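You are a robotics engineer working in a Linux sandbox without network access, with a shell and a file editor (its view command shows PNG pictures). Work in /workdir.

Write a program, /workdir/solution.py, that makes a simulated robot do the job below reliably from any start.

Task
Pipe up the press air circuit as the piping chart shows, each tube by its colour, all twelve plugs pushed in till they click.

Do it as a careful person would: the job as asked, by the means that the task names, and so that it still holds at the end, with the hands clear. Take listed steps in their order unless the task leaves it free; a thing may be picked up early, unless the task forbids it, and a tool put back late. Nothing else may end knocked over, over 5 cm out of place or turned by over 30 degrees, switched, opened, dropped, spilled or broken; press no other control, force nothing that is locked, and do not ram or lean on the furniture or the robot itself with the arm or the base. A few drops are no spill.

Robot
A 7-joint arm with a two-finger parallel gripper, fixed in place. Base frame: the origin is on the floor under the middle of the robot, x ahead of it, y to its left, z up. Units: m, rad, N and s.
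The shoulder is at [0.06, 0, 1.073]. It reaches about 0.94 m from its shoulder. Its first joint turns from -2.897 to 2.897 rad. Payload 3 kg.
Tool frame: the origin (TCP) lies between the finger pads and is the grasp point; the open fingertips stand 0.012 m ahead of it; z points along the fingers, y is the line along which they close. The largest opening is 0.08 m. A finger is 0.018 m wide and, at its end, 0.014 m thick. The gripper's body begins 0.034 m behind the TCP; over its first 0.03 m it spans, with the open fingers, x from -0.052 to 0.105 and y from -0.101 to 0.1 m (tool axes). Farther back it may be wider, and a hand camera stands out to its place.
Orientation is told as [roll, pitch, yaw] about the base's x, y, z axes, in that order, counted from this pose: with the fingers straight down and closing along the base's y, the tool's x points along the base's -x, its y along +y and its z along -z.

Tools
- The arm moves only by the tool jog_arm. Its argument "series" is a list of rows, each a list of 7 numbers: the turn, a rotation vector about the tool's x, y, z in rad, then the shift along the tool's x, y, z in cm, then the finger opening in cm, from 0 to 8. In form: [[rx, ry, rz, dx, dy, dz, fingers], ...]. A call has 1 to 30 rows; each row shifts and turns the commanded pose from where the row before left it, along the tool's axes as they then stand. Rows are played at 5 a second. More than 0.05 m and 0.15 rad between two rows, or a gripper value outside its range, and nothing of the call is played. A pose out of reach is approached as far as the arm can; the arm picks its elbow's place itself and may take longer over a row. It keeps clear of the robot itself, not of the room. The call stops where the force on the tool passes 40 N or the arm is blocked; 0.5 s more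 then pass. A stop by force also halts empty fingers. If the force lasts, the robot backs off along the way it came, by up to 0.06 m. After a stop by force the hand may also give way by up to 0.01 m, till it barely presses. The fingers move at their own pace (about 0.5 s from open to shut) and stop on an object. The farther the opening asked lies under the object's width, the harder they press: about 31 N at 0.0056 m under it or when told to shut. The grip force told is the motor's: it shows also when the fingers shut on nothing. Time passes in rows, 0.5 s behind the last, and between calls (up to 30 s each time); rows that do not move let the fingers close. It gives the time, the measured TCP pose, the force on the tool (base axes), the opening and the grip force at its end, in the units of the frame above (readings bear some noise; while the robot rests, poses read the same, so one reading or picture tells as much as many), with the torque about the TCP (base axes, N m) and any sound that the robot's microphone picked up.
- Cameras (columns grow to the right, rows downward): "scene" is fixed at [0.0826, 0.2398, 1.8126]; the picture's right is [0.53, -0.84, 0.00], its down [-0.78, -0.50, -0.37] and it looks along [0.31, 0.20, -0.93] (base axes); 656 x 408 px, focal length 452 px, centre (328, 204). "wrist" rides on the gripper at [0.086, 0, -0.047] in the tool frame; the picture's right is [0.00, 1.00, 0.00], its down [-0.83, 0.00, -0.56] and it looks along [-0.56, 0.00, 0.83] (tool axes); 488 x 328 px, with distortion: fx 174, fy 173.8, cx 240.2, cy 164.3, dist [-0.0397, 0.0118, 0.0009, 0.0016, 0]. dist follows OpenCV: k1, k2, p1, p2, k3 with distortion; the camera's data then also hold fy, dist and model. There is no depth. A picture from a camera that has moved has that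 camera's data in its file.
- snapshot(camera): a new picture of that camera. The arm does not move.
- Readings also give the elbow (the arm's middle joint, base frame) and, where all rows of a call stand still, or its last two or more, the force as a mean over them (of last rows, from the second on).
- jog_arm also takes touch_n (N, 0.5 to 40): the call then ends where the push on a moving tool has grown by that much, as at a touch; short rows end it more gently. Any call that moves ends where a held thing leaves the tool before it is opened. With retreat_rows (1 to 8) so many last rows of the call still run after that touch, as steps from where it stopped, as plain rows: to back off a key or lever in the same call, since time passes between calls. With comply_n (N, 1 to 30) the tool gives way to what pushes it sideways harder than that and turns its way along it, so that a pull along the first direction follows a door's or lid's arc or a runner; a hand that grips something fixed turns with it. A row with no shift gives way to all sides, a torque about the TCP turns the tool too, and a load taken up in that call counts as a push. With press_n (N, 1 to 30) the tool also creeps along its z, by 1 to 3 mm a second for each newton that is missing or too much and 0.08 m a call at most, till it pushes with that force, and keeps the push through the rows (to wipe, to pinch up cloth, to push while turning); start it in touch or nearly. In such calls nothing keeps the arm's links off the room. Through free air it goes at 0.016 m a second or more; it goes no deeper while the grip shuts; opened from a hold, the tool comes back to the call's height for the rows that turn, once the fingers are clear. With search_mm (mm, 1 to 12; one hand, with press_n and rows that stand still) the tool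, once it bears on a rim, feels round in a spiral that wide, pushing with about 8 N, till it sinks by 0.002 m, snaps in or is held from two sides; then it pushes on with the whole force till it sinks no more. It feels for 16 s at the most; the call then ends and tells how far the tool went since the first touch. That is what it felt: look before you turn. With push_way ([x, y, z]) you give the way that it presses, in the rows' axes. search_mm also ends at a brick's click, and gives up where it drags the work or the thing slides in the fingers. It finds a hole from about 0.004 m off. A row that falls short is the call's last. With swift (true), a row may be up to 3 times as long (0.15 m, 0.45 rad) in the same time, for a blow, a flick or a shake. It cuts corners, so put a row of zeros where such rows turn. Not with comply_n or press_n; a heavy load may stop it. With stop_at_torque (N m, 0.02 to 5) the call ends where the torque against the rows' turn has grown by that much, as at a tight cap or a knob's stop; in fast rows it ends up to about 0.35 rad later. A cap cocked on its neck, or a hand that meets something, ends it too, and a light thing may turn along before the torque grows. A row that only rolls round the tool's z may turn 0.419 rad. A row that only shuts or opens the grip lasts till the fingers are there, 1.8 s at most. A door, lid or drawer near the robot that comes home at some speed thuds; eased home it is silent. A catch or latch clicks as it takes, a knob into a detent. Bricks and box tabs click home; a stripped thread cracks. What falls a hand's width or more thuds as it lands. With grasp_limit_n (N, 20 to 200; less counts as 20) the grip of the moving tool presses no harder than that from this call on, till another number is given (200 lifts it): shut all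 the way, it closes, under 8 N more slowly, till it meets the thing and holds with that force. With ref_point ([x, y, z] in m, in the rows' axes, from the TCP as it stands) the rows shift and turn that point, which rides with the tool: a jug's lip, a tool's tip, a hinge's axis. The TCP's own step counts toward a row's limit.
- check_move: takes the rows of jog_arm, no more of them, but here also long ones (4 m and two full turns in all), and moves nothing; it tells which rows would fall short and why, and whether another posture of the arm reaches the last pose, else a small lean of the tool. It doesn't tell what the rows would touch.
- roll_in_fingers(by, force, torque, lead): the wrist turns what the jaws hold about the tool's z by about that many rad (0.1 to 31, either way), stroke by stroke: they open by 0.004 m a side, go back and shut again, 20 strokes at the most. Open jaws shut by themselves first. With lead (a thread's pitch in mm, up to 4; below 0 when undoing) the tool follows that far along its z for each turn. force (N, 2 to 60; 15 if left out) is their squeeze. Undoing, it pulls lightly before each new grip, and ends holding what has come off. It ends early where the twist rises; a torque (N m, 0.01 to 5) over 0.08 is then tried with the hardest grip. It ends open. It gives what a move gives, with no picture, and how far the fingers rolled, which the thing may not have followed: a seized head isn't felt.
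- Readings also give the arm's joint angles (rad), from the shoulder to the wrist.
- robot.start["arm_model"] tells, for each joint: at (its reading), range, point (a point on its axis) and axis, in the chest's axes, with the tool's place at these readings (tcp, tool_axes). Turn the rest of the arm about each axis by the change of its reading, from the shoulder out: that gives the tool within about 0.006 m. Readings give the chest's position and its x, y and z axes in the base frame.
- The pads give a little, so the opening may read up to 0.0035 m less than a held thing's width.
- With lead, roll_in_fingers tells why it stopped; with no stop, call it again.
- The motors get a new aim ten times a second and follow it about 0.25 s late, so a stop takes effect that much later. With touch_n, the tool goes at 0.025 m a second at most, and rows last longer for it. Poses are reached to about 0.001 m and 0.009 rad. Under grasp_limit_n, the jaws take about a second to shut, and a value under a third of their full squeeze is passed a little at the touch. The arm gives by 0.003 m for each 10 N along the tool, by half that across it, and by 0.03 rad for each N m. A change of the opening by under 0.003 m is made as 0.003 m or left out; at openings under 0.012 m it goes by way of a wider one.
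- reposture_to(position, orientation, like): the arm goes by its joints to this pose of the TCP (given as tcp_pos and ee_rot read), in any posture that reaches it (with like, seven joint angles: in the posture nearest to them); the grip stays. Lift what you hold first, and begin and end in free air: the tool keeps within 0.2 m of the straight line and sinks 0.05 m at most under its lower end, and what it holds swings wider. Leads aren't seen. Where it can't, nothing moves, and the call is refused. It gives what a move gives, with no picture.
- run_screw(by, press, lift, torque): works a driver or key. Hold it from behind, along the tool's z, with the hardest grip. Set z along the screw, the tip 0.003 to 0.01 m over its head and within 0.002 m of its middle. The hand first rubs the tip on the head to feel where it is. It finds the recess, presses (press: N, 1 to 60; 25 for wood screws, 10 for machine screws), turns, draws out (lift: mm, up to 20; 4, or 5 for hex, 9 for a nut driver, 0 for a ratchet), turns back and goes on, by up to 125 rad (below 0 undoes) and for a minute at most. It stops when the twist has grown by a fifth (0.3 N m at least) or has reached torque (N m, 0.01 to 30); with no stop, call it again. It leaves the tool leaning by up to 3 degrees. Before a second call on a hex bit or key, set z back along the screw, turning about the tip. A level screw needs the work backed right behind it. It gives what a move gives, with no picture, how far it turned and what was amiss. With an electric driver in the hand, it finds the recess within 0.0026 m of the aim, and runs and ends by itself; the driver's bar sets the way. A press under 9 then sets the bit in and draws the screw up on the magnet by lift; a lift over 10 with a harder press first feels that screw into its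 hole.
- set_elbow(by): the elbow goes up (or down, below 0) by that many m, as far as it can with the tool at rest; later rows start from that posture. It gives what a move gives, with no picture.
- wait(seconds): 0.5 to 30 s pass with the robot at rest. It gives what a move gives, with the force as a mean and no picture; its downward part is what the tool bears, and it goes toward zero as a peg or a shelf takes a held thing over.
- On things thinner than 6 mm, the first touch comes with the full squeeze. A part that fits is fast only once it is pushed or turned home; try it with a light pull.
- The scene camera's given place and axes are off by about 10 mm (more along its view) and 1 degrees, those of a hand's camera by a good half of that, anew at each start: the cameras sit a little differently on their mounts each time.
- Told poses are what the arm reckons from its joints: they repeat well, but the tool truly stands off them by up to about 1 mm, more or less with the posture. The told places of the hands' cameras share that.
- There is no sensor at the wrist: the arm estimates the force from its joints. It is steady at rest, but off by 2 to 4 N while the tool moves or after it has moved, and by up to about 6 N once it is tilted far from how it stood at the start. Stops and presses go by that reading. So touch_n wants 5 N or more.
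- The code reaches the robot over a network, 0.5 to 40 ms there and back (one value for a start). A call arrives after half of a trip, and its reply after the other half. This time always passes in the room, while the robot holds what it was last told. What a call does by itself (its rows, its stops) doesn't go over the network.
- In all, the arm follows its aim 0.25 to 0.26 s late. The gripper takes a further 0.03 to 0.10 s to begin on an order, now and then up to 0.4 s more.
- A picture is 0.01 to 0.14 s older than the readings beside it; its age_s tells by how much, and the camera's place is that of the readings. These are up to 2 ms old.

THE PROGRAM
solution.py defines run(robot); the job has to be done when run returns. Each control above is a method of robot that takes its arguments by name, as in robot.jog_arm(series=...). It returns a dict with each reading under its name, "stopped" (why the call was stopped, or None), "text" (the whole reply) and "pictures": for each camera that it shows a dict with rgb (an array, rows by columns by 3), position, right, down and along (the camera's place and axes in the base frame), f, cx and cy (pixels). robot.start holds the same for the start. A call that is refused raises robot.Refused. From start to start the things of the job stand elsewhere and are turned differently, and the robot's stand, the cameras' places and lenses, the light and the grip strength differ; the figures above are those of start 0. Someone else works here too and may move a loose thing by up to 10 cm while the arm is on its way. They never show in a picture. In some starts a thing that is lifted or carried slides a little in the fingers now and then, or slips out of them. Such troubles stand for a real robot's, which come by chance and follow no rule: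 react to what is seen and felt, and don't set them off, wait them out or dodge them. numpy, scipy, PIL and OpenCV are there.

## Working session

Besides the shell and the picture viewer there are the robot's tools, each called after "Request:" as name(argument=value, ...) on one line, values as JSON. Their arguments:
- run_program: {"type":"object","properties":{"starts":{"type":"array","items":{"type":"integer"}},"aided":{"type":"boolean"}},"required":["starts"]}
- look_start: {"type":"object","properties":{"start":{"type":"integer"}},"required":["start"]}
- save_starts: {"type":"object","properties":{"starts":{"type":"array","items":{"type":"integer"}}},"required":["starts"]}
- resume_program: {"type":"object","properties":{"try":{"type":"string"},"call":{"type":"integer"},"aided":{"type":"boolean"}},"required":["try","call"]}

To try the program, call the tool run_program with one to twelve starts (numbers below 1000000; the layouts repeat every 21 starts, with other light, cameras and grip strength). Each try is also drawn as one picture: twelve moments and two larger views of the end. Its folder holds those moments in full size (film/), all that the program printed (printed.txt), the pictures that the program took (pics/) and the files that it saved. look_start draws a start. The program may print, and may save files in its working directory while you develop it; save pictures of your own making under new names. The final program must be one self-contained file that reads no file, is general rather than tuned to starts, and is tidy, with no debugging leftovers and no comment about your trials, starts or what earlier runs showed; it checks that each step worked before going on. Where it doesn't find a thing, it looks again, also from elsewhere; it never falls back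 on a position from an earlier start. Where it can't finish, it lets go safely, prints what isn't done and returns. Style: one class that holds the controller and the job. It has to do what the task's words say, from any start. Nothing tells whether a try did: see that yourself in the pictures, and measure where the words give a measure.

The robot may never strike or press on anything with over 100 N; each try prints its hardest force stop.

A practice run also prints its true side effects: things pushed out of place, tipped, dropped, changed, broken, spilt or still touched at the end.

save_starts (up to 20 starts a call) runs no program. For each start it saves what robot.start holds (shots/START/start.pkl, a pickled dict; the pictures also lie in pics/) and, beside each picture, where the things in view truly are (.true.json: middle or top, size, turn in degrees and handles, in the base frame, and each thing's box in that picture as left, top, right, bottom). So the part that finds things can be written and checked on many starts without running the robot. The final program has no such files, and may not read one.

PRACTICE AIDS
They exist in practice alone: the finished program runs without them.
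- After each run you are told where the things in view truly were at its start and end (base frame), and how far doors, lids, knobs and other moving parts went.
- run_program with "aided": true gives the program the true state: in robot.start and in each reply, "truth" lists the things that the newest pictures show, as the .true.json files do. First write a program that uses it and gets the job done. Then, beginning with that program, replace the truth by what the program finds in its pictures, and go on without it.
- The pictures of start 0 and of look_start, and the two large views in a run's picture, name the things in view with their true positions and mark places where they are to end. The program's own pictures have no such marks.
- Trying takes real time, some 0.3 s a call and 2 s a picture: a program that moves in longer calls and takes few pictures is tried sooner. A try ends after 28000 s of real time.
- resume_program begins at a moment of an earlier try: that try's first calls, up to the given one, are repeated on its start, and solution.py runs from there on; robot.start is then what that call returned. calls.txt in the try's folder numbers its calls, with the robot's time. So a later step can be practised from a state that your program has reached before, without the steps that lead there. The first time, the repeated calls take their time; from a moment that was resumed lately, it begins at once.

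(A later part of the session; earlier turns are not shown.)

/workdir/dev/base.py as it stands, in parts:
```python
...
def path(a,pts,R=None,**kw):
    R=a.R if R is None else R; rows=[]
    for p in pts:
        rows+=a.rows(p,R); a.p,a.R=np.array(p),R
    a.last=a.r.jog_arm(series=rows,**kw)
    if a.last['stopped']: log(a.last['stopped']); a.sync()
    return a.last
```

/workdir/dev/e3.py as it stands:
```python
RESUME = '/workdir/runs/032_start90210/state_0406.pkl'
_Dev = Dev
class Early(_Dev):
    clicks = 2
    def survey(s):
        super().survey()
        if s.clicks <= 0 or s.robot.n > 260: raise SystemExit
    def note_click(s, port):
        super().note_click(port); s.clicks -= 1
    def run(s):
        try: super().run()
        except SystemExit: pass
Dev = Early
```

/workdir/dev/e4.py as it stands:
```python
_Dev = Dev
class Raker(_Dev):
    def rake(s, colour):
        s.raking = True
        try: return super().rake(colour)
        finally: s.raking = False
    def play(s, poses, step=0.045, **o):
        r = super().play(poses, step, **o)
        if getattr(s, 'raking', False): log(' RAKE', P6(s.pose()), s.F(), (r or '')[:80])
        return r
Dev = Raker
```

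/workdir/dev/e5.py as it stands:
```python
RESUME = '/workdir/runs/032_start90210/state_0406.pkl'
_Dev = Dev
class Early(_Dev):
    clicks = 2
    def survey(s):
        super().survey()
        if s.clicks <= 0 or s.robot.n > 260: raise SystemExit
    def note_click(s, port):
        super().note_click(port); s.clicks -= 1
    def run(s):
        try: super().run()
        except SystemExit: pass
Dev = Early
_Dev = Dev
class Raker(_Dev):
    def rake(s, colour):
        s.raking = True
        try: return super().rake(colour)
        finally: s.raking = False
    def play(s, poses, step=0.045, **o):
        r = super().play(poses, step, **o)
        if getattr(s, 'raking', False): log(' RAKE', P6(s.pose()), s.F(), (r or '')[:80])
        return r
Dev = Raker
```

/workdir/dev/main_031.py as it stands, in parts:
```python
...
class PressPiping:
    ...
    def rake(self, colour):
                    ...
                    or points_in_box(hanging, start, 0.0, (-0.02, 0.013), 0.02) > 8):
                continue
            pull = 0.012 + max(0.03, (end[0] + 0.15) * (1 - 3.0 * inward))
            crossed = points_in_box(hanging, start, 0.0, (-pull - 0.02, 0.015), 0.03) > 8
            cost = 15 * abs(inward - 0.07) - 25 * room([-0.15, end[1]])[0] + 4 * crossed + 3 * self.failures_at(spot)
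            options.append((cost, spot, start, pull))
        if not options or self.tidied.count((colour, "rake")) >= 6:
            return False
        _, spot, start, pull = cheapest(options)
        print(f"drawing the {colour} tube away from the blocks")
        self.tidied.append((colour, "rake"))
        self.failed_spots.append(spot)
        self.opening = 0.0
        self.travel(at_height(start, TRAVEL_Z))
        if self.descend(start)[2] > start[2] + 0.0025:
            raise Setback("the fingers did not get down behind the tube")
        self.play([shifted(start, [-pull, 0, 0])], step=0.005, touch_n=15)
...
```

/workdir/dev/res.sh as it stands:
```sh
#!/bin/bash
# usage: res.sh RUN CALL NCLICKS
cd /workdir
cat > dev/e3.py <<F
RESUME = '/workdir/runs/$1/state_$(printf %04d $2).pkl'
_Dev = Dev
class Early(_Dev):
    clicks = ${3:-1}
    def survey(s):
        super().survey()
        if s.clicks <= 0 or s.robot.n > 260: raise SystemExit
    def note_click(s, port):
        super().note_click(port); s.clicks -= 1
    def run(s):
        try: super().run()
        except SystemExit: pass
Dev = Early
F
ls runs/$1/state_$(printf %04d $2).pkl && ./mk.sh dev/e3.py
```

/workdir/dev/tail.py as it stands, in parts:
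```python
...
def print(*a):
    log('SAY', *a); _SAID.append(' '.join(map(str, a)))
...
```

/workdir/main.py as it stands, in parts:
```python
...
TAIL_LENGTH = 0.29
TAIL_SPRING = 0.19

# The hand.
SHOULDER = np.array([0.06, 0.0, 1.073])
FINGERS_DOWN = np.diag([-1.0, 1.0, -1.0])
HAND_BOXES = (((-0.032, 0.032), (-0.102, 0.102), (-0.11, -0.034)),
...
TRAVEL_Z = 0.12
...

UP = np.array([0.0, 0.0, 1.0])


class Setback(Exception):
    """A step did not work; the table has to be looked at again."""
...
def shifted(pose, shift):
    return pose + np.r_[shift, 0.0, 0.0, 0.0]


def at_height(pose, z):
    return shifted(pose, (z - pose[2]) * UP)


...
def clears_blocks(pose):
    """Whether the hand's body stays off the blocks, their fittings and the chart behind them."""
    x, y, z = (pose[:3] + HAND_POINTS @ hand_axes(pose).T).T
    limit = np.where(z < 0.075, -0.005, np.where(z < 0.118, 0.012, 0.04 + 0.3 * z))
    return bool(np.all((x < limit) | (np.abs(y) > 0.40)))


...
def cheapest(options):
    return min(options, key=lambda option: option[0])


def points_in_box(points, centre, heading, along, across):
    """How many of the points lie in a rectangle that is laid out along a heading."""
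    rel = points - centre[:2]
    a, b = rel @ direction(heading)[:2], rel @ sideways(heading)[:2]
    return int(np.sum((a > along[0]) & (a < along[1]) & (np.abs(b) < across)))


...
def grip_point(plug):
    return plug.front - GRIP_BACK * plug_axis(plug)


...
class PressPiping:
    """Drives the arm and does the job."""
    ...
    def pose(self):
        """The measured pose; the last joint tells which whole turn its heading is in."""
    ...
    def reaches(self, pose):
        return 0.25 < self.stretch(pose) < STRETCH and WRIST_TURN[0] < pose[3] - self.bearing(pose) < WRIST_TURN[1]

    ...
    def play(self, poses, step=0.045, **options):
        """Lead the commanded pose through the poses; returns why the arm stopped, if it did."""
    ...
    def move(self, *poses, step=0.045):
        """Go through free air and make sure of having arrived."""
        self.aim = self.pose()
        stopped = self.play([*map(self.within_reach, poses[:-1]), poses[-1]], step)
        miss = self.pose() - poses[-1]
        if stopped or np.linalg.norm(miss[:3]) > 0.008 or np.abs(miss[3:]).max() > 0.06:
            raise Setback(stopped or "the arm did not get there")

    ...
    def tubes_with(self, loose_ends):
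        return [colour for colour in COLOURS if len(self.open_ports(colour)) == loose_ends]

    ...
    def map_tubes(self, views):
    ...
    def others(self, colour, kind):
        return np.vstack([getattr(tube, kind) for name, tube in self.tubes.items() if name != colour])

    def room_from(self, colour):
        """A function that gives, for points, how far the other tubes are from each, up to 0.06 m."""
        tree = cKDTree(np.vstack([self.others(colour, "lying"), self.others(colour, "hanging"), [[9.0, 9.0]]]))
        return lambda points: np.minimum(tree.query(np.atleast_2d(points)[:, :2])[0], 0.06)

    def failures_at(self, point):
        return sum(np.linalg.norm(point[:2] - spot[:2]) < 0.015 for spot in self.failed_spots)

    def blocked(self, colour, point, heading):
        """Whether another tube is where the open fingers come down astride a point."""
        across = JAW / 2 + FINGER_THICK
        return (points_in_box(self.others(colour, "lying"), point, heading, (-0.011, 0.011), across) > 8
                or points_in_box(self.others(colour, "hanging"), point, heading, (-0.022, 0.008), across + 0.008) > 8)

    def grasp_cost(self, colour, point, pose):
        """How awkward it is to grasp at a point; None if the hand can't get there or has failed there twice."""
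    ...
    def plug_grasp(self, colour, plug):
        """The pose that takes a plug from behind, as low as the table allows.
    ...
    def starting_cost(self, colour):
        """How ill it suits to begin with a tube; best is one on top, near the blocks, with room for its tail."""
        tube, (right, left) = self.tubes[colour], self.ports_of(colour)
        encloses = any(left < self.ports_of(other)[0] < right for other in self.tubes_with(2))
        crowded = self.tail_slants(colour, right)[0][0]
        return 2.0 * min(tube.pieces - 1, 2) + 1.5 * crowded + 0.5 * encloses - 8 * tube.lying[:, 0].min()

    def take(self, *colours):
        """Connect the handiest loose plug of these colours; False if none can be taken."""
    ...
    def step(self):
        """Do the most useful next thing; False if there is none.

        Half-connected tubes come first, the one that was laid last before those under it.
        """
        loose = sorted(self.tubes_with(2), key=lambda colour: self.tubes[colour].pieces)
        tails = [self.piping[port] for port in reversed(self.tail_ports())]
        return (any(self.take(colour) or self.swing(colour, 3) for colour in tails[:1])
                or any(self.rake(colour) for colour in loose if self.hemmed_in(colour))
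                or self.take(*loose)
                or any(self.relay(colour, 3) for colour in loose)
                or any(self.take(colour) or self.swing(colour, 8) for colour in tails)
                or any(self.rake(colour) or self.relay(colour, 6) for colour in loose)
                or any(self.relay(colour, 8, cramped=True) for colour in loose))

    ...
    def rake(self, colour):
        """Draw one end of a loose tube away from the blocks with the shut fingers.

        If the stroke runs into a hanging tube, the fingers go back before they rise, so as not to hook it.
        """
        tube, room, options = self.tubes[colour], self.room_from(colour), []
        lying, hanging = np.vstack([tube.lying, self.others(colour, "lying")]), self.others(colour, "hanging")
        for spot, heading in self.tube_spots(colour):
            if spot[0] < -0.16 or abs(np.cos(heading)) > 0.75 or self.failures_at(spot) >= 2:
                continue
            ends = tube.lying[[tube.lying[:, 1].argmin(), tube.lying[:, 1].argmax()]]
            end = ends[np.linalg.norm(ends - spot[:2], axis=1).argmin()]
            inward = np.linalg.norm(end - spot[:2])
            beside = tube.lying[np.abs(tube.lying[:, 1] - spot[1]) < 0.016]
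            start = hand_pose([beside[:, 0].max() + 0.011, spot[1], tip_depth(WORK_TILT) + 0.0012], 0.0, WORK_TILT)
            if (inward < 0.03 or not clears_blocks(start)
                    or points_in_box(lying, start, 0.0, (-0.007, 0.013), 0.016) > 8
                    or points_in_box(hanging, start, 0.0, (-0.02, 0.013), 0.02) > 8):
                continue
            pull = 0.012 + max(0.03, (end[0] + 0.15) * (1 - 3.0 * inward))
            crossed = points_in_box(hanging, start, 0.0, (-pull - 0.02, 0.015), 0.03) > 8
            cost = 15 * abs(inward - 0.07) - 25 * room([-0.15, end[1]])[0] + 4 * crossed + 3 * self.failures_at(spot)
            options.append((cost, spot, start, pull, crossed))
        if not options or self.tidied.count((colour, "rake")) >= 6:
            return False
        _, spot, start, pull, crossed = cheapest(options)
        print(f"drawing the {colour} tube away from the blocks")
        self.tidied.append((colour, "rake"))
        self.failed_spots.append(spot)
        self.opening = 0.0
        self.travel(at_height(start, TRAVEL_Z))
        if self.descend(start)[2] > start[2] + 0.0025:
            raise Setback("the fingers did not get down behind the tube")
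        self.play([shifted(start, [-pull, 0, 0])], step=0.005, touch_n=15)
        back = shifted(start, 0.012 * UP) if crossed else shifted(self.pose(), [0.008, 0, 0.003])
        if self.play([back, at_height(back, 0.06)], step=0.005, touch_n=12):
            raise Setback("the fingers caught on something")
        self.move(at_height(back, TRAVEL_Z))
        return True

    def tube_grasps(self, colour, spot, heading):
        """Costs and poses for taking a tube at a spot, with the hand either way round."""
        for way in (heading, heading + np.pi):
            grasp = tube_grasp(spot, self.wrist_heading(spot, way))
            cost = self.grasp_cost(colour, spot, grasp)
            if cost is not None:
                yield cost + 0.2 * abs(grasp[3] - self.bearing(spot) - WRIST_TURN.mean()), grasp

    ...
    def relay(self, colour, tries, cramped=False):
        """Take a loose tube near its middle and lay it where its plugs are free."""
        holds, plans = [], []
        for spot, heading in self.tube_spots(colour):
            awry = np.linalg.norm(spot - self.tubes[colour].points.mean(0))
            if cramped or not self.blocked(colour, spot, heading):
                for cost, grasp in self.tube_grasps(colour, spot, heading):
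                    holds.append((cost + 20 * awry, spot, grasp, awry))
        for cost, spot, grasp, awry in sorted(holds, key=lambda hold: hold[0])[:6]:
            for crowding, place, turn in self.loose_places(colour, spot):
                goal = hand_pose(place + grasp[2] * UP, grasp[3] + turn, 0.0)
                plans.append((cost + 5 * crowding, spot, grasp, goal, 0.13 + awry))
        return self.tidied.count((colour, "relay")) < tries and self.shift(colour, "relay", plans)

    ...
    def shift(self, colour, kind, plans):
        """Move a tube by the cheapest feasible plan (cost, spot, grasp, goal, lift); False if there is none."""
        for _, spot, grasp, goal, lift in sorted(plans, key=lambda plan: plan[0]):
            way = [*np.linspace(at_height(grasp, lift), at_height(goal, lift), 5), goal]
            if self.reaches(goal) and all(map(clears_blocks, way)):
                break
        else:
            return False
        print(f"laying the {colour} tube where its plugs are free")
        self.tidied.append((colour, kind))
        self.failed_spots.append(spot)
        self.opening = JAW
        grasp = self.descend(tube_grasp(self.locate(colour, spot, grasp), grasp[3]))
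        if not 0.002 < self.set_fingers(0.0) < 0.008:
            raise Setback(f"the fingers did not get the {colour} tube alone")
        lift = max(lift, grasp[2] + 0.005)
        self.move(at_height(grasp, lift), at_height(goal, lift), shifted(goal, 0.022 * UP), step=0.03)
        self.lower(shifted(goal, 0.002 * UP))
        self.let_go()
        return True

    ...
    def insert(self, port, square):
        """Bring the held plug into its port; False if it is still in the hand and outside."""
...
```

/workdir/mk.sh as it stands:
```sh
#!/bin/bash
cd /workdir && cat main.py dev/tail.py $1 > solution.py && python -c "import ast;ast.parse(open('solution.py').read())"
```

```bash
cd /workdir && grep "MAP\|SAY" runs/032_start90210/log.txt | cut -c1-150 | grep -v "clicked" | head -30; ls runs/032_start90210/map_*; cat dev/maps.py
```

```text
[  31   41.5] MAP -0.327 {'red': (2, [(-108, -64, 258, 1.23), (-45, 252, 78, 1.18)]), 'yellow': (1, [(-285, 86, 270, 1.41), (-268, 408, 90, 1.32)]), '
[  31   41.5] SAY drawing the red tube away from the blocks
[  42   62.1] MAP -0.327 {'red': (2, [(-164, -57, 239, 1.27), (-43, 240, 78, 1.21)]), 'yellow': (1, [(-285, 86, 270, 1.39), (-267, 407, 84, 1.31)]), '
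[  76  108.9] MAP -0.327 {'red': (2, [(-164, -57, 239, 1.26), (-43, 240, 78, 1.18)]), 'yellow': (1, [(-284, 87, 270, 1.43), (-268, 408, 90, 1.33)]), '
[  76  108.9] SAY laying the black tube where its plugs are free
[  95  137.6] MAP -0.327 {'red': (2, [(-164, -57, 239, 1.26), (-43, 240, 78, 1.19)]), 'yellow': (1, [(-284, 86, 270, 1.42), (-268, 408, 90, 1.34)]), '
[ 127  181.3] MAP -0.327 {'red': (2, [(-164, -57, 239, 1.27), (-43, 240, 78, 1.18)]), 'yellow': (1, [(-285, 86, 270, 1.39), (-267, 407, 84, 1.34)]), '
[ 161  235.3] MAP -0.327 {'red': (1, [(-162, -57, 246, 1.25), (-40, 241, 72, 1.2)]), 'yellow': (1, [(-285, 86, 270, 1.39), (-268, 408, 90, 1.31)]), 'b
[ 161  235.3] SAY laying the blue tube where its plugs are free
[ 182  272.6] MAP -0.327 {'red': (1, [(-163, -58, 246, 1.25), (-40, 241, 72, 1.2)]), 'yellow': (1, [(-285, 86, 270, 1.45), (-268, 408, 90, 1.31)]), 'b
[ 215  321.2] MAP -0.327 {'red': (1, [(-163, -58, 246, 1.26), (-40, 241, 72, 1.21)]), 'yellow': (1, [(-285, 86, 270, 1.41), (-268, 409, 90, 1.3)]), 'g
[ 250  372.9] MAP -0.327 {'red': (1, [(-160, -51, 246, 1.21), (-40, 241, 72, 1.19)]), 'yellow': (1, [(-287, 87, 270, 1.41), (-268, 408, 90, 1.31)]), '
[ 286  423.1] MAP -0.327 {'red': (1, [(-162, -57, 246, 1.25), (-41, 240, 72, 1.18)]), 'yellow': (1, [(-287, 86, 270, 1.39), (-267, 407, 84, 1.31)]), '
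[ 319  470.6] MAP -0.327 {'red': (1, [(-162, -57, 246, 1.26), (-40, 242, 72, 1.18)]), 'yellow': (1, [(-287, 87, 270, 1.39), (-267, 407, 84, 1.33)]), '
[ 350  514.9] MAP -0.327 {'red': (1, [(-162, -57, 246, 1.24), (-41, 239, 72, 1.18)]), 'yellow': (1, [(-287, 86, 270, 1.41), (-267, 408, 84, 1.33)])}
[ 383  562.7] MAP -0.328 {'red': (1, [(-162, -56, 246, 1.26), (-40, 241, 72, 1.16)]), 'yellow': (1, [(-279, 273, 138, 1.31)])}
[ 412  604.4] MAP -0.327 {'red': (1, [(-162, -57, 246, 1.26), (-39, 243, 72, 1.2)])}
[ 412  604.4] SAY drawing the red tube away from the blocks
[ 417  621.5] SAY stopped in row 6: the force on the tool passed its limit at 57 N (the readings are from after the stop); the commanded pose is now t
[ 425  631.7] MAP -0.327 {'red': (1, [(-159, -75, 264, 1.25), (-129, 246, 84, 1.21)])}
[ 425  631.7] SAY laying the red tube where its plugs are free
[ 442  661.8] MAP -0.327 {'red': (1, [(-212, -78, 270, 1.27), (-211, 246, 90, 1.26)])}
[ 475  709.4] MAP -0.327 {'red': (1, [(-283, 302, 138, 1.27)])}
[ 509  755.8] SAY all twelve plugs are home
runs/032_start90210/map_0031.png
runs/032_start90210/map_0042.png
runs/032_start90210/map_0076.png
runs/032_start90210/map_0095.png
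runs/032_start90210/map_0127.png
runs/032_start90210/map_0161.png
runs/032_start90210/map_0182.png
runs/032_start90210/map_0215.png
runs/032_start90210/map_0250.png
runs/032_start90210/map_0286.png
runs/032_start90210/map_0319.png
runs/032_start90210/map_0350.png
runs/032_start90210/map_0383.png
runs/032_start90210/map_0412.png
runs/032_start90210/map_0425.png
runs/032_start90210/map_0442.png
runs/032_start90210/map_0475.png
import sys,cv2,numpy as np
# usage: maps.py [-m] files  (-m: masks too)
m='-m' in sys.argv; fs=[f for f in sys.argv[1:] if f!='-m']
ims=[]
for f in fs:
    im=cv2.imread(f); im=im[:, 60:-60] if m else im[:440,60:-60]
    im=im.copy(); cv2.putText(im,f[-24:],(5,20),0,0.6,(0,0,255),2); ims.append(im)
if len(ims)>1 and len(ims)%2: ims.append(np.zeros_like(ims[0]))
out=np.vstack([np.hstack(ims[i:i+2]) for i in range(0,len(ims),2)])
cv2.imwrite('/workdir/v/a.png',cv2.resize(out,None,fx=0.75,fy=0.75,interpolation=cv2.INTER_AREA))
```

```bash
cd /workdir && python dev/maps.py runs/032_start90210/map_0042.png runs/032_start90210/map_0215.png runs/032_start90210/map_0350.png runs/032_start90210/map_0412.png
cat > dev/why.py <<'E'
import sys,pickle,glob,numpy as np
sys.path.insert(0,'/workdir'); import main as M
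from types import SimpleNamespace as NS
def load(f):
    d=pickle.load(open(f,'rb')); run=f.rsplit('/',1)[0]; n=int(f[-8:-4])
    st=max(s for s in glob.glob(run+'/state_*.pkl') if int(s[-8:-4])<=n)
    J=M.PressPiping.__new__(M.PressPiping); J.tubes={}; J.inspections=0; vars(J).update(pickle.load(open(st,'rb'))); J.edge=d['edge']
    for v in d['views']: v.rgb=v.rgb.astype(np.float32)
    J.map_tubes(d['views']); return J
if __name__=='__main__':
  for f in sys.argv[1:]:
    J=load(f); print(f)
    for c in J.tubes_with(2):
        for p in J.tubes[c].plugs:
            g=J.plug_grasp(c,p); print(' ',c,(p.front[:2]*1000).round(),round(np.degrees(p.heading)),'reach',J.reaches(g),'clear',M.clears_blocks(g),'cost',J.grasp_cost(c,M.grip_point(p),g),'blocked',J.blocked(c,M.grip_point(p),g[3]),'start',round(J.starting_cost(c),2),'askew',round(np.degrees(g[3]-p.heading)))
E
python dev/why.py runs/032_start90210/survey_0042.pkl runs/032_start90210/survey_0215.pkl
```

```text
runs/032_start90210/survey_0042.pkl
  red [-165.  -57.] 240 reach True clear True cost 0.0 blocked False start 3.71 askew -347
  red [-44. 241.] 78 reach True clear False cost None blocked False start 3.71 askew 0
  yellow [-286.   86.] 270 reach True clear True cost 0.0 blocked False start 2.86 askew -359
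  yellow [-268.  408.] 84 reach True clear True cost 0.0 blocked False start 2.86 askew 0
  blue [-192.  306.] 108 reach True clear True cost 0.0 blocked False start 1.79 askew 0
  blue [-90.  -0.] 288 reach True clear False cost None blocked True start 1.79 askew -360
  green [-258. -116.] 84 reach True clear True cost 0.7 blocked True start 2.92 askew 0
  green [-293. -438.] 264 reach True clear True cost 0.0 blocked False start 2.92 askew -360
  black [ -60. -141.] 84 reach True clear False cost None blocked False start 1.57 askew 0
  black [-108. -463.] 264 reach True clear True cost 0.0 blocked False start 1.57 askew -360
  white [-171. -311.] 294 reach True clear True cost 0.0 blocked False start 2.35 askew -360
  white [-284.   -8.] 114 reach True clear True cost 0.0 blocked False start 2.35 askew 0
runs/032_start90210/survey_0215.pkl
  red [-164.  -59.] 246 reach True clear True cost 1.5 blocked False start 1.62 askew -354
  red [-40. 241.] 72 reach True clear False cost None blocked False start 1.62 askew 0
  yellow [-286.   86.] 270 reach True clear True cost 0.0 blocked False start 2.86 askew -359
  yellow [-269.  409.] 90 reach True clear True cost 0.0 blocked False start 2.86 askew 0
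  green [-258. -116.] 84 reach True clear True cost 0.7 blocked True start 2.42 askew 0
  green [-293. -438.] 264 reach True clear True cost 0.0 blocked False start 2.42 askew -360
  white [-283.   -8.] 108 reach True clear True cost 0.0 blocked False start 2.33 askew 0
  white [-171. -311.] 294 reach True clear True cost 0.5 blocked False start 2.33 askew -360
```

View /workdir/v/a.png

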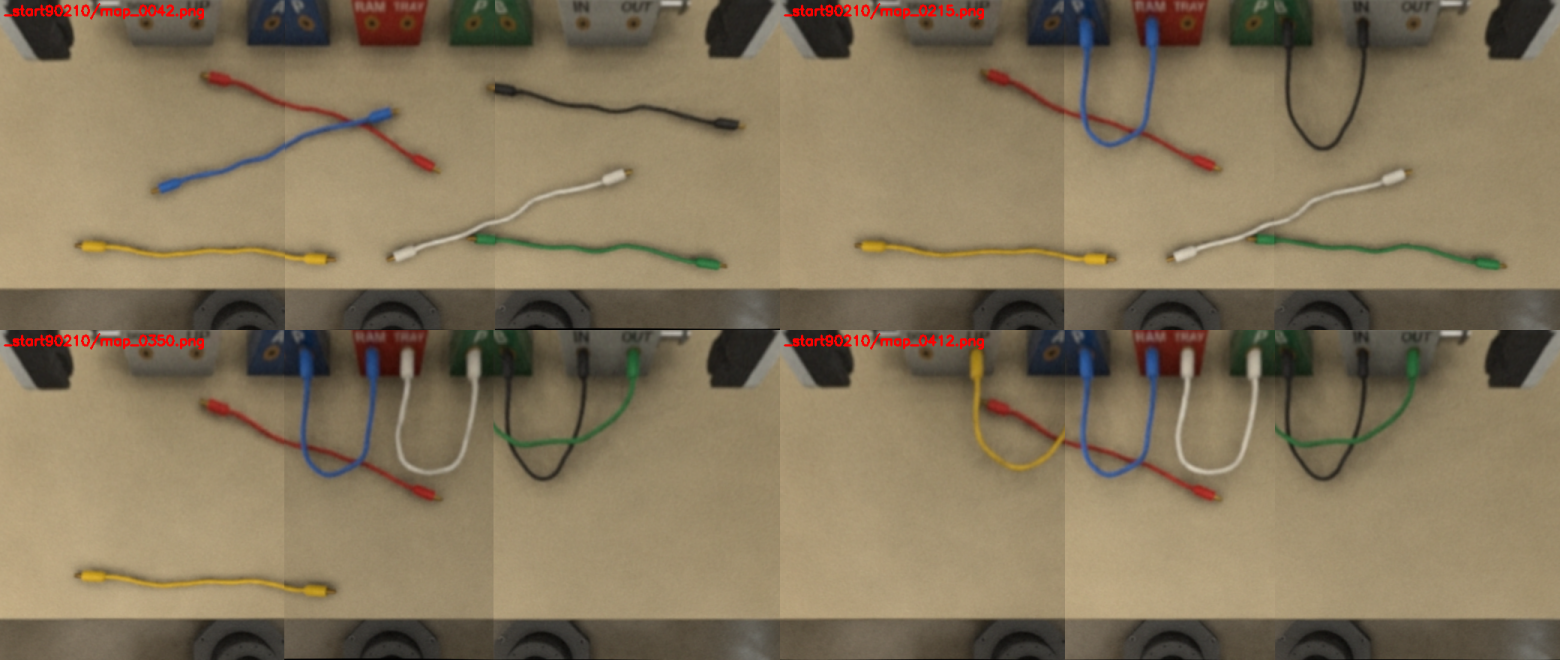

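```bash
cd /workdir && python - <<'E'
s=open('main.py').read()
def rep(a,b):
    global s
    assert s.count(a)==1,(s.count(a),a)
    s=s.replace(a,b)
rep('''    def failures_at(self, point):
''','''    def covered(self, colour):
        """Whether another tube hangs over this one."""
        hanging = cKDTree(np.vstack([self.others(colour, "hanging"), FAR_AWAY]))
        return bool(np.any(hanging.query(self.tubes[colour].lying)[0] < 0.008))

    def free_run(self, colour, point, across):
        """How far a lane that leads from a point away from the blocks is free of hanging tubes."""
        ahead, aside = (point[:2] - self.others(colour, "hanging")).T
        return np.min(ahead[(ahead > 0) & (np.abs(aside) < across)], initial=np.inf)

    def failures_at(self, point):
''')
rep('''self.others(colour, "hanging"), [[9.0, 9.0]]]))''','''self.others(colour, "hanging"), FAR_AWAY]))''')
rep('''UP = np.array([0.0, 0.0, 1.0])
''','''UP = np.array([0.0, 0.0, 1.0])
FAR_AWAY = np.array([9.0, 9.0])
''')
rep('''        Half-connected tubes come first, the one that was laid last before those under it.
        """
        loose = sorted(self.tubes_with(2), key=lambda colour: self.tubes[colour].pieces)
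''','''        Half-connected tubes come first, the one that was laid last before those under it;
        then loose ones that more loops would shut in.
        """
        loose = sorted(self.tubes_with(2), key=lambda colour: self.tubes[colour].pieces)
        covered = [colour for colour in loose if self.tubes[colour].pieces == 1 and self.covered(colour)]
''')
rep('''                or self.take(*loose)
''','''                or self.take(*covered) or any(self.relay(colour, 2) for colour in covered)
                or self.take(*loose)
''')
rep('''        """Draw one end of a loose tube away from the blocks with the shut fingers.

        If the stroke runs into a hanging tube, the fingers go back before they rise, so as not to hook it.
        """
''','''        """Draw one end of a loose tube away from the blocks with the shut fingers, stopping short of hanging tubes."""
''')
rep('''            pull = 0.012 + max(0.03, (end[0] + 0.15) * (1 - 3.0 * inward))
            crossed = points_in_box(hanging, start, 0.0, (-pull - 0.02, 0.015), 0.03) > 8
            cost = 15 * abs(inward - 0.07) - 25 * room([-0.15, end[1]])[0] + 4 * crossed + 3 * self.failures_at(spot)
            options.append((cost, spot, start, pull, crossed))
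''','''            wanted = 0.012 + max(0.03, (end[0] + 0.15) * (1 - 3.0 * inward))
            pull = min(wanted, self.free_run(colour, start, 0.02) - 0.02)
            cost = 15 * abs(inward - 0.07) - 25 * room([-0.15, end[1]])[0] + 3 * self.failures_at(spot)
            if pull > 0.025:
                options.append((cost + 8 * (1 - pull / wanted), spot, start, pull))
''')
rep("_, spot, start, pull, crossed = cheapest(options)","_, spot, start, pull = cheapest(options)")
rep('''        back = shifted(start, 0.012 * UP) if crossed else shifted(self.pose(), [0.008, 0, 0.003])
        if self.play([back, at_height(back, 0.06)], step=0.005, touch_n=12):
            raise Setback("the fingers caught on something")
        self.move(at_height(back, TRAVEL_Z))
''','''        self.move(shifted(self.pose(), [0.008, 0, 0.003]), at_height(self.pose(), TRAVEL_Z))
''')
rep('''        """Take a loose tube near its middle and lay it where its plugs are free."""
''','''        """Take a loose tube near its middle, but not inside a loop, and lay it where its plugs are free."""
''')
rep('''            if cramped or not self.blocked(colour, spot, heading):
                for cost, grasp in self.tube_grasps(colour, spot, heading):
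                    holds.append((cost + 20 * awry, spot, grasp, awry))
''','''            blocked = self.blocked(colour, spot, heading)
            if (cramped or not blocked) and np.isinf(self.free_run(colour, spot, 0.011)):
                for cost, grasp in self.tube_grasps(colour, spot, heading):
                    holds.append((cost + 20 * awry + 2.0 * blocked, spot, grasp, awry))
''')
rep('''        self.move(at_height(grasp, lift), at_height(goal, lift), shifted(goal, 0.022 * UP), step=0.03)
''','''        if kind == "relay" and self.covered(colour):
            grasp = shifted(grasp, [min(0.0, CLEAR_OF_LOOPS - grasp[0]), 0, 0.008])
            self.move(at_height(self.pose(), grasp[2]), grasp, step=0.01)
        self.move(at_height(grasp, lift), at_height(goal, lift), shifted(goal, 0.022 * UP), step=0.03)
''')
rep('''TAIL_SPRING = 0.19
''','''TAIL_SPRING = 0.19

# A tube with both plugs in hangs as a loop; one that lies under it is drawn out this far before it is lifted.
CLEAR_OF_LOOPS = -0.2
''')
open('main.py','w').write(s)
E
awk 'length>120' main.py; sed -n '/def shift(self/,/# -- one plug/p' main.py
cat > dev/plan.py <<'E'
import sys,glob,importlib.util,numpy as np,pickle,builtins
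from multiprocessing import Pool
def mod(p,n):
    sp=importlib.util.spec_from_file_location(n,p); m=importlib.util.module_from_spec(sp); sp.loader.exec_module(m); m.print=lambda *a:None; return m
A,B=mod('/workdir/dev/main_034.py','a'),mod('/workdir/main.py','b')
class Stop(Exception): pass
def plan(M,f):
    d=pickle.load(open(f,'rb')); run=f.rsplit('/',1)[0]; n=int(f[-8:-4])
    st=max(s for s in glob.glob(run+'/state_*.pkl') if int(s[-8:-4])<=n)
    J=M.PressPiping.__new__(M.PressPiping); J.tubes={}; vars(J).update(pickle.load(open(st,'rb'))); J.edge=d['edge']
    for v in d['views']: v.rgb=v.rgb.astype(np.float32)
    J.map_tubes(d['views'])
    def connect(c,p): raise Stop(f'take {c} {(p.front[:2]*1000).round()}')
    def halt(*a): raise Stop(f'{J.tidied[-1][1]} {J.tidied[-1][0]} {(J.failed_spots[-1][:2]*1000).round()}')
    J.connect=connect; J.travel=halt; J.locate=halt
    try: J.step(); return 'none'
    except Stop as e: return str(e)
def job(f): return f,plan(A,f),plan(B,f)
if __name__=='__main__':
    fs=sorted(f for p in sys.argv[1:] for f in glob.glob(f'/workdir/runs/{p}_*/survey_*.pkl'))
    R=Pool(6).map(job,fs); print(len(R))
    for f,a,b in R:
        if a!=b: print(f[14:-4].replace('/survey',''),'|',a,'|',b)
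E
OMP_NUM_THREADS=1 timeout 560 python dev/plan.py 029 030 032
```

```text
    def shift(self, colour, kind, plans):
        """Move a tube by the cheapest feasible plan (cost, spot, grasp, goal, lift); False if there is none."""
        for _, spot, grasp, goal, lift in sorted(plans, key=lambda plan: plan[0]):
            way = [*np.linspace(at_height(grasp, lift), at_height(goal, lift), 5), goal]
            if self.reaches(goal) and all(map(clears_blocks, way)):
                break
        else:
            return False
        print(f"laying the {colour} tube where its plugs are free")
        self.tidied.append((colour, kind))
        self.failed_spots.append(spot)
        self.opening = JAW
        grasp = self.descend(tube_grasp(self.locate(colour, spot, grasp), grasp[3]))
        if not 0.002 < self.set_fingers(0.0) < 0.008:
            raise Setback(f"the fingers did not get the {colour} tube alone")
        lift = max(lift, grasp[2] + 0.005)
        if kind == "relay" and self.covered(colour):
            grasp = shifted(grasp, [min(0.0, CLEAR_OF_LOOPS - grasp[0]), 0, 0.008])
            self.move(at_height(self.pose(), grasp[2]), grasp, step=0.01)
        self.move(at_height(grasp, lift), at_height(goal, lift), shifted(goal, 0.022 * UP), step=0.03)
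        self.lower(shifted(goal, 0.002 * UP))
        self.let_go()
        return True

    # -- one plug
311
029_start42_0097 | take black [-161. -463.] | relay green [-140. -150.]
029_start43_0321 | take black [-103. -490.] | take white [-167. -321.]
029_start47_0122 | take white [-180.  -42.] | take black [-114. -283.]
029_start47_0192 | take green [-155. -472.] | take black [-114. -282.]
029_start47_0262 | relay red [-123.  277.] | relay black [-130. -134.]
029_start47_0281 | take yellow [-179.  453.] | relay red [-177.  176.]
029_start48_0098 | take yellow [-165.  477.] | relay blue [-112.  120.]
029_start48_0162 | take white [-119.  -12.] | relay blue [-112.  120.]
029_start48_0249 | take black [ -86. -313.] | relay blue [-115.  128.]
029_start48_0333 | take green [-270.   59.] | relay blue [-113.  122.]
029_start52_0105 | take green [-198.   15.] | take white [-131. -363.]
029_start52_0168 | take yellow [-252.   32.] | take white [-130. -363.]
030_start15_0290 | take green [-293. -439.] | relay blue [-166.   92.]
030_start15_0347 | take green [-307. -111.] | relay blue [-165.   91.]
030_start15_0414 | take yellow [-268.  408.] | relay blue [-172.   95.]
030_start15_0500 | take yellow [-43. 286.] | relay red [-132.   17.]
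030_start16_0134 | take white [-204. -431.] | relay red [-116.  204.]
030_start19_0194 | take yellow [-159.  512.] | relay red [-112.  164.]
030_start19_0212 | take green [-290.    2.] | relay red [-117.  136.]
030_start19_0230 | take green [-323.  -92.] | relay red [-112.  165.]
030_start19_0248 | take green [-214. -329.] | relay red [-113.  164.]
030_start19_0310 | take yellow [-234.  220.] | relay red [-112.  167.]
030_start19_0414 | take red [-184.  342.] | relay white [-126.  -30.]
032_start90210_0215 | take white [-283.   -8.] | take red [-164.  -59.]
032_start90210_0412 | rake red [-61. 190.] | rake red [-54. 204.]
```

```bash
cd /workdir && dev/res.sh 032_start90210 406 2 && cat dev/e3.py dev/e4.py > dev/e5.py && ./mk.sh dev/e5.py
```

```text
runs/032_start90210/state_0406.pkl
```

Request:
resume_program(try="032_start90210", call=406)

```text
start 90210: the program ran to its end; ended at 754 s after 105 calls; force stops 0; side effects: none; picture: runs/035_start90210/film.png
truly, at the start (base frame, m): yellow air tube middle [0.175, 0.536, 0.744]; yellow plug middle [0.072, 0.65, 0.747], turned -139.0 degrees; yellow plug middle [0.277, 0.421, 0.747], turned 42.0 degrees; blue air tube middle [0.344, 0.578, 0.745]; blue plug middle [0.2, 0.633, 0.747], turned -110.0 degrees; blue plug middle [0.485, 0.52, 0.747], turned 54.0 degrees; red air tube middle [0.422, 0.57, 0.744]; red plug middle [0.336, 0.697, 0.747], turned -147.0 degrees; red plug middle [0.508, 0.443, 0.747], turned 35.0 degrees; green air tube middle [0.546, 0.171, 0.744]; green plug middle [0.447, 0.288, 0.747], turned 44.0 degrees; green plug middle [0.64, 0.05, 0.747], turned -146.0 degrees; black air tube middle [0.697, 0.287, 0.744]; black plug middle [0.607, 0.41, 0.747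], turned 37.0 degrees; black plug middle [0.788, 0.163, 0.747], turned -145.0 degrees; white air tube middle [0.496, 0.286, 0.744]
truly, at the end (base frame, m): yellow air tube middle [0.339, 0.64, 0.769]; yellow plug middle [0.442, 0.648, 0.776], turned 124.0 degrees; yellow plug middle [0.354, 0.736, 0.776], turned 138.0 degrees; blue air tube middle [0.434, 0.542, 0.767]; blue plug middle [0.523, 0.567, 0.776], turned 134.0 degrees; blue plug middle [0.468, 0.623, 0.775], turned 142.0 degrees; red air tube middle [0.313, 0.67, 0.773]; red plug middle [0.311, 0.778, 0.775], turned 137.0 degrees; red plug middle [0.417, 0.673, 0.776], turned 133.0 degrees; green air tube middle [0.647, 0.346, 0.772]; green plug middle [0.764, 0.326, 0.776], turned -33.0 degrees; green plug middle [0.633, 0.457, 0.776], turned 133.0 degrees; black air tube middle [0.63, 0.347, 0.766]; black plug middle [0.659, 0.432, 0.775], turned -35.0 degrees; black plug middle [0.722, 0.369, 0.776], turned 166.0 degrees; white air tube middle [0.519, 0.457, 0.771]
seated 12 calls 105 t 754 cpu 6 drawing the red tube away from the blocks|laying the red tube where its plugs are free|all twelve plugs are home
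```

```bash
cd /workdir && grep "RAKE\|SAY\|STOPPED\|MAP\|LOCATE\|WIDTH" runs/035_start90210/log.txt | cut -c1-150; ./mk.sh
```

```text
[   6  604.4] MAP -0.327 {'red': (1, [(-162, -57, 246, 1.26), (-39, 243, 72, 1.21)])}
[   6  604.4] SAY drawing the red tube away from the blocks
[   7  609.5]  RAKE [-25.9 204.8 118.9  -0.2  18.8  -0.3] [-0.4 -0.1 -2.2] 
[   8  610.6]  RAKE [-27.5 205.2  60.7  -0.2  19.1   0.4] [-0.6 -1.6 -1. ] 
[   9  615.1]  RAKE [-28.4 204.   14.7   0.4  18.8  -0.3] [-0.  -0.8 -1.4] 
[  10  618.9]  RAKE [-104.9  203.7   15.8    0.4   18.9   -0.3] [ 1.3 -3.  -3.2] 
[  11  620.2]  RAKE [-105.6  203.6  119.5    0.4   18.8   -0.3] [ 2.  -2.1 -3.2] 
[  17  628.0] MAP -0.327 {'red': (1, [(-161, -72, 258, 1.25)])}
[  17  628.0] SAY laying the red tube where its plugs are free
[  21  634.6] LOCATE red [-129.02  141.      5.  ] [-128.14  140.94    3.86]
[  24  639.8] WIDTH 0.0047
[  35  660.4] MAP -0.328 {'red': (1, [(-218, 246, 90, 1.28), (-194, -76, 276, 1.26)])}
[  59  694.0] SAY red plug clicked into ram valve A
[  69  706.3] MAP -0.327 {'red': (1, [(-281, 303, 138, 1.26)])}
[  92  738.5] SAY red plug clicked into ram cylinder DOWN
[ 105  754.3] SAY all twelve plugs are home
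```

Request:
run_program(starts=[2115,42,43,47,48,52])

```text
start 2115: the program ran to its end; ended at 803 s after 574 calls; force stops 0; side effects: none; picture: runs/036_start2115/film.png
truly, at the start (base frame, m): yellow air tube middle [0.175, 0.536, 0.744]; yellow plug middle [0.277, 0.421, 0.747], turned 42.0 degrees; blue air tube middle [0.344, 0.578, 0.745]; blue plug middle [0.2, 0.633, 0.747], turned -110.0 degrees; blue plug middle [0.485, 0.52, 0.747], turned 54.0 degrees; red air tube middle [0.422, 0.57, 0.744]; red plug middle [0.336, 0.697, 0.747], turned -147.0 degrees; red plug middle [0.508, 0.443, 0.747], turned 35.0 degrees; green air tube middle [0.546, 0.171, 0.744]; green plug middle [0.447, 0.288, 0.747], turned 44.0 degrees; green plug middle [0.64, 0.05, 0.747], turned -146.0 degrees; black air tube middle [0.697, 0.287, 0.744]; black plug middle [0.607, 0.41, 0.747], turned 37.0 degrees; black plug middle [0.788, 0.163, 0.747], turned -145.0 degrees; white air tube middle [0.496, 0.286, 0.744]; white plug middle [0.357, 0.35, 0.747], turned 68.0 degrees
truly, at the end (base frame, m): yellow air tube middle [0.339, 0.64, 0.771]; yellow plug middle [0.442, 0.648, 0.776], turned 111.0 degrees; yellow plug middle [0.354, 0.736, 0.776], turned 133.0 degrees; blue air tube middle [0.434, 0.541, 0.769]; blue plug middle [0.523, 0.567, 0.776], turned 134.0 degrees; blue plug middle [0.468, 0.622, 0.776], turned 137.0 degrees; red air tube middle [0.308, 0.676, 0.768]; red plug middle [0.311, 0.778, 0.776], turned -43.0 degrees; red plug middle [0.416, 0.673, 0.776], turned -145.0 degrees; green air tube middle [0.647, 0.346, 0.77]; green plug middle [0.633, 0.457, 0.776], turned -27.0 degrees; green plug middle [0.764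, 0.327, 0.776], turned 156.0 degrees; black air tube middle [0.63, 0.345, 0.769]; black plug middle [0.658, 0.431, 0.776], turned -46.0 degrees; black plug middle [0.722, 0.368, 0.776], turned -149.0 degrees; white air tube middle [0.519, 0.456, 0.768]
seated 12 calls 574 t 803 cpu 29 drawing the red tube away from the blocks|laying the black tube where its plugs are free|the fingers did not get the black tube alone; looking again|laying the black tube where its plugs are free|laying the black tube where its plugs are free|laying the blue tube where its plugs are free|all twelve plugs are home

start 42: the program ran to its end; ended at 680 s after 474 calls; force stops 0; side effects: none; picture: runs/036_start42/film.png
truly, at the start (base frame, m): yellow air tube middle [0.209, 0.638, 0.744]; yellow plug middle [0.092, 0.739, 0.747], turned -133.0 degrees; yellow plug middle [0.325, 0.538, 0.747], turned 51.0 degrees; blue air tube middle [0.338, 0.566, 0.744]; blue plug middle [0.294, 0.712, 0.747], turned 12.0 degrees; blue plug middle [0.401, 0.426, 0.747], turned -152.0 degrees; red air tube middle [0.357, 0.598, 0.746]; red plug middle [0.214, 0.654, 0.747], turned -111.0 degrees; red plug middle [0.501, 0.546, 0.747], turned 67.0 degrees; green air tube middle [0.549, 0.363, 0.744]; green plug middle [0.464, 0.491, 0.747], turned 34.0 degrees; green plug middle [0.638, 0.239, 0.747], turned -144.0 degrees; black air tube middle [0.632, 0.224, 0.744]; black plug middle [0.515, 0.324, 0.747], turned 50.0 degrees; black plug middle [0.749, 0.124, 0.747], turned -132.0 degrees; white air tube middle [0.694, 0.283, 0.744]
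truly, at the end (base frame, m): yellow air tube middle [0.34, 0.64, 0.769]; yellow plug middle [0.443, 0.648, 0.776], turned 29.0 degrees; yellow plug middle [0.354, 0.736, 0.776], turned 136.0 degrees; blue air tube middle [0.434, 0.541, 0.768]; blue plug middle [0.468, 0.622, 0.776], turned -40.0 degrees; blue plug middle [0.523, 0.566, 0.776], turned -121.0 degrees; red air tube middle [0.314, 0.669, 0.775]; red plug middle [0.417, 0.673, 0.776], turned 137.0 degrees; red plug middle [0.311, 0.778, 0.776], turned 136.0 degrees; green air tube middle [0.651, 0.341, 0.776]; green plug middle [0.633, 0.456, 0.776], turned 136.0 degrees; green plug middle [0.764, 0.326, 0.776], turned 136.0 degrees; black air tube middle [0.629, 0.346, 0.769]; black plug middle [0.659, 0.431, 0.776], turned -50.0 degrees; black plug middle [0.722, 0.368, 0.776], turned -158.0 degrees; white air tube middle [0.519, 0.455, 0.768]
seated 12 calls 474 t 680 cpu 24 laying the green tube where its plugs are free|laying the black tube where its plugs are free|all twelve plugs are home

start 43: the program ran to its end; ended at 805 s after 556 calls; force stops 0; side effects: none; picture: runs/036_start43/film.png
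truly, at the start (base frame, m): yellow air tube middle [0.482, 0.428, 0.744]; yellow plug middle [0.52, 0.577, 0.747], turned 165.0 degrees; yellow plug middle [0.444, 0.279, 0.747], turned -14.0 degrees; blue air tube middle [0.409, 0.323, 0.744]; blue plug middle [0.439, 0.474, 0.747], turned -11.0 degrees; blue plug middle [0.379, 0.173, 0.747], turned 168.0 degrees; red air tube middle [0.507, 0.264, 0.744]; red plug middle [0.553, 0.41, 0.747], turned 162.0 degrees; red plug middle [0.46, 0.117, 0.747], turned -17.0 degrees; green air tube middle [0.402, -0.135, 0.744]; green plug middle [0.394, 0.019, 0.747], turned 3.0 degrees; green plug middle [0.409, -0.288, 0.747], turned -178.0 degrees; black air tube middle [0.567, -0.214, 0.744]; black plug middle [0.553, -0.061, 0.747], turned 7.0 degrees; black plug middle [0.576, -0.367, 0.747], turned -179.0 degrees; white air tube middle [0.583, -0.067, 0.747]
truly, at the end (base frame, m): yellow air tube middle [0.593, 0.312, 0.771]; yellow plug middle [0.671, 0.245, 0.776], turned -90.0 degrees; yellow plug middle [0.671, 0.37, 0.776], turned -162.0 degrees; blue air tube middle [0.59, 0.175, 0.768]; blue plug middle [0.67, 0.131, 0.776], turned -81.0 degrees; blue plug middle [0.67, 0.209, 0.776], turned -146.0 degrees; red air tube middle [0.595, 0.36, 0.768]; red plug middle [0.67, 0.281, 0.776], turned 90.0 degrees; red plug middle [0.67, 0.43, 0.776], turned 92.0 degrees; green air tube middle [0.602, -0.114, 0.77]; green plug middle [0.67, -0.026, 0.776], turned -84.0 degrees; green plug middle [0.671, -0.21, 0.776], turned -123.0 degrees; black air tube middle [0.589, -0.102, 0.769]; black plug middle [0.67, -0.061, 0.776], turned -90.0 degrees; black plug middle [0.67, -0.15, 0.776], turned 162.0 degrees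; white air tube middle [0.589, 0.054, 0.77]
seated 12 calls 556 t 805 cpu 30 laying the black tube where its plugs are free|the black plug is not where it was seen; looking again|the black plug is not where it was seen; looking again|laying the black tube where its plugs are free|laying the black tube where its plugs are free|laying the black tube where its plugs are free|all twelve plugs are home

start 47: the program ran to its end; ended at 708 s after 482 calls; force stops 0; side effects: none; picture: runs/036_start47/film.png
truly, at the start (base frame, m): yellow air tube middle [0.172, 0.465, 0.744]; yellow plug middle [0.101, 0.601, 0.747], turned -154.0 degrees; yellow plug middle [0.243, 0.329, 0.747], turned 28.0 degrees; blue air tube middle [0.404, 0.375, 0.745]; blue plug middle [0.262, 0.434, 0.747], turned -113.0 degrees; blue plug middle [0.546, 0.316, 0.747], turned 51.0 degrees; red air tube middle [0.317, 0.581, 0.744]; red plug middle [0.2, 0.679, 0.747], turned -131.0 degrees; red plug middle [0.435, 0.482, 0.747], turned 50.0 degrees; green air tube middle [0.661, 0.097, 0.744]; green plug middle [0.55, 0.204, 0.747], turned 138.0 degrees; green plug middle [0.761, -0.019, 0.747], turned -174.0 degrees; black air tube middle [0.57, 0.271, 0.744]; black plug middle [0.466, 0.384, 0.747], turned 77.0 degrees; black plug middle [0.672, 0.156, 0.747], turned -140.0 degrees; white air tube middle [0.512, 0.114, 0.744]
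truly, at the end (base frame, m): yellow air tube middle [0.34, 0.499, 0.769]; yellow plug middle [0.443, 0.507, 0.776], turned 132.0 degrees; yellow plug middle [0.354, 0.594, 0.776], turned 139.0 degrees; blue air tube middle [0.434, 0.401, 0.769]; blue plug middle [0.523, 0.426, 0.776], turned 135.0 degrees; blue plug middle [0.468, 0.481, 0.776], turned 137.0 degrees; red air tube middle [0.314, 0.528, 0.772]; red plug middle [0.417, 0.532, 0.776], turned -48.0 degrees; red plug middle [0.311, 0.637, 0.775], turned -40.0 degrees; green air tube middle [0.647, 0.204, 0.775]; green plug middle [0.633, 0.315, 0.776], turned -43.0 degrees; green plug middle [0.764, 0.185, 0.776], turned 142.0 degrees; black air tube middle [0.637, 0.198, 0.768]; black plug middle [0.659, 0.29, 0.776], turned 137.0 degrees; black plug middle [0.721, 0.226, 0.776], turned 124.0 degrees; white air tube middle [0.519, 0.315, 0.77]
seated 12 calls 482 t 708 cpu 25 drawing the red tube away from the blocks|drawing the black tube away from the blocks|laying the red tube where its plugs are free|all twelve plugs are home

start 48: the program ran to its end; ended at 734 s after 494 calls; force stops 0; side effects: none; picture: runs/036_start48/film.png
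truly, at the start (base frame, m): yellow air tube middle [0.071, 0.604, 0.744]; yellow plug middle [-0.011, 0.734, 0.747], turned -149.0 degrees; yellow plug middle [0.153, 0.474, 0.747], turned 33.0 degrees; blue air tube middle [0.269, 0.534, 0.744]; blue plug middle [0.144, 0.623, 0.747], turned 55.0 degrees; blue plug middle [0.394, 0.445, 0.747], turned -126.0 degrees; red air tube middle [0.171, 0.569, 0.744]; red plug middle [0.08, 0.692, 0.747], turned -144.0 degrees; red plug middle [0.263, 0.446, 0.747], turned 37.0 degrees; green air tube middle [0.308, 0.249, 0.744]; green plug middle [0.212, 0.368, 0.747], turned 42.0 degrees; green plug middle [0.404, 0.129, 0.747], turned -144.0 degrees; black air tube middle [0.423, 0.276, 0.748]; black plug middle [0.269, 0.272, 0.752], turned -82.0 degrees; black plug middle [0.576, 0.274, 0.747], turned 88.0 degrees; white air tube middle [0.408, 0.275, 0.745]
truly, at the end (base frame, m): yellow air tube middle [0.234, 0.605, 0.77]; yellow plug middle [0.337, 0.612, 0.776], turned -43.0 degrees; yellow plug middle [0.248, 0.701, 0.775], turned -121.0 degrees; blue air tube middle [0.328, 0.506, 0.769]; blue plug middle [0.417, 0.531, 0.776], turned 135.0 degrees; blue plug middle [0.362, 0.587, 0.776], turned 137.0 degrees; red air tube middle [0.202, 0.641, 0.768]; red plug middle [0.311, 0.638, 0.776], turned 130.0 degrees; red plug middle [0.206, 0.743, 0.776], turned 129.0 degrees; green air tube middle [0.542, 0.31, 0.768]; green plug middle [0.658, 0.291, 0.776], turned -40.0 degrees; green plug middle [0.527, 0.42, 0.776], turned -76.0 degrees; black air tube middle [0.524, 0.311, 0.771]; black plug middle [0.615, 0.332, 0.776], turned -40.0 degrees; black plug middle [0.553, 0.396, 0.776], turned -174.0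 degrees; white air tube middle [0.419, 0.413, 0.774]
seated 12 calls 494 t 734 cpu 28 laying the blue tube where its plugs are free|laying the white tube where its plugs are free|the fingers did not get down round the black plug; looking again|all twelve plugs are home

start 52: the program ran to its end; ended at 695 s after 479 calls; force stops 0; side effects: none; picture: runs/036_start52/film.png
truly, at the start (base frame, m): yellow air tube middle [0.178, 0.462, 0.744]; yellow plug middle [0.054, 0.552, 0.747], turned -127.0 degrees; yellow plug middle [0.302, 0.371, 0.747], turned 54.0 degrees; blue air tube middle [0.321, 0.525, 0.744]; blue plug middle [0.233, 0.651, 0.747], turned 35.0 degrees; blue plug middle [0.409, 0.4, 0.747], turned -147.0 degrees; red air tube middle [0.287, 0.617, 0.745]; red plug middle [0.232, 0.761, 0.747], turned -158.0 degrees; red plug middle [0.34, 0.474, 0.747], turned 2.0 degrees; green air tube middle [0.464, 0.272, 0.744]; green plug middle [0.363, 0.388, 0.747], turned 45.0 degrees; green plug middle [0.555, 0.15, 0.747], turned -161.0 degrees; black air tube middle [0.552, 0.201, 0.748]; black plug middle [0.4, 0.22, 0.747], turned -92.0 degrees; black plug middle [0.704, 0.176, 0.747], turned 76.0 degrees; white air tube middle [0.596, 0.328, 0.744]
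truly, at the end (base frame, m): yellow air tube middle [0.304, 0.605, 0.769]; yellow plug middle [0.318, 0.7, 0.776], turned -42.0 degrees; yellow plug middle [0.407, 0.612, 0.776], turned -56.0 degrees; blue air tube middle [0.399, 0.505, 0.769]; blue plug middle [0.432, 0.586, 0.776], turned -46.0 degrees; blue plug middle [0.488, 0.532, 0.776], turned -58.0 degrees; red air tube middle [0.279, 0.634, 0.775]; red plug middle [0.381, 0.637, 0.776], turned 139.0 degrees; red plug middle [0.277, 0.744, 0.776], turned 135.0 degrees; green air tube middle [0.612, 0.309, 0.774]; green plug middle [0.598, 0.421, 0.776], turned -49.0 degrees; green plug middle [0.728, 0.291, 0.776], turned -72.0 degrees; black air tube middle [0.594, 0.312, 0.768]; black plug middle [0.686, 0.332, 0.776], turned 136.0 degrees; black plug middle [0.623, 0.396, 0.776], turned 133.0 degrees; white air tube middle [0.484, 0.42, 0.77]
seated 12 calls 479 t 695 cpu 24 drawing the white tube away from the blocks|laying the red tube where its plugs are free|all twelve plugs are home
```

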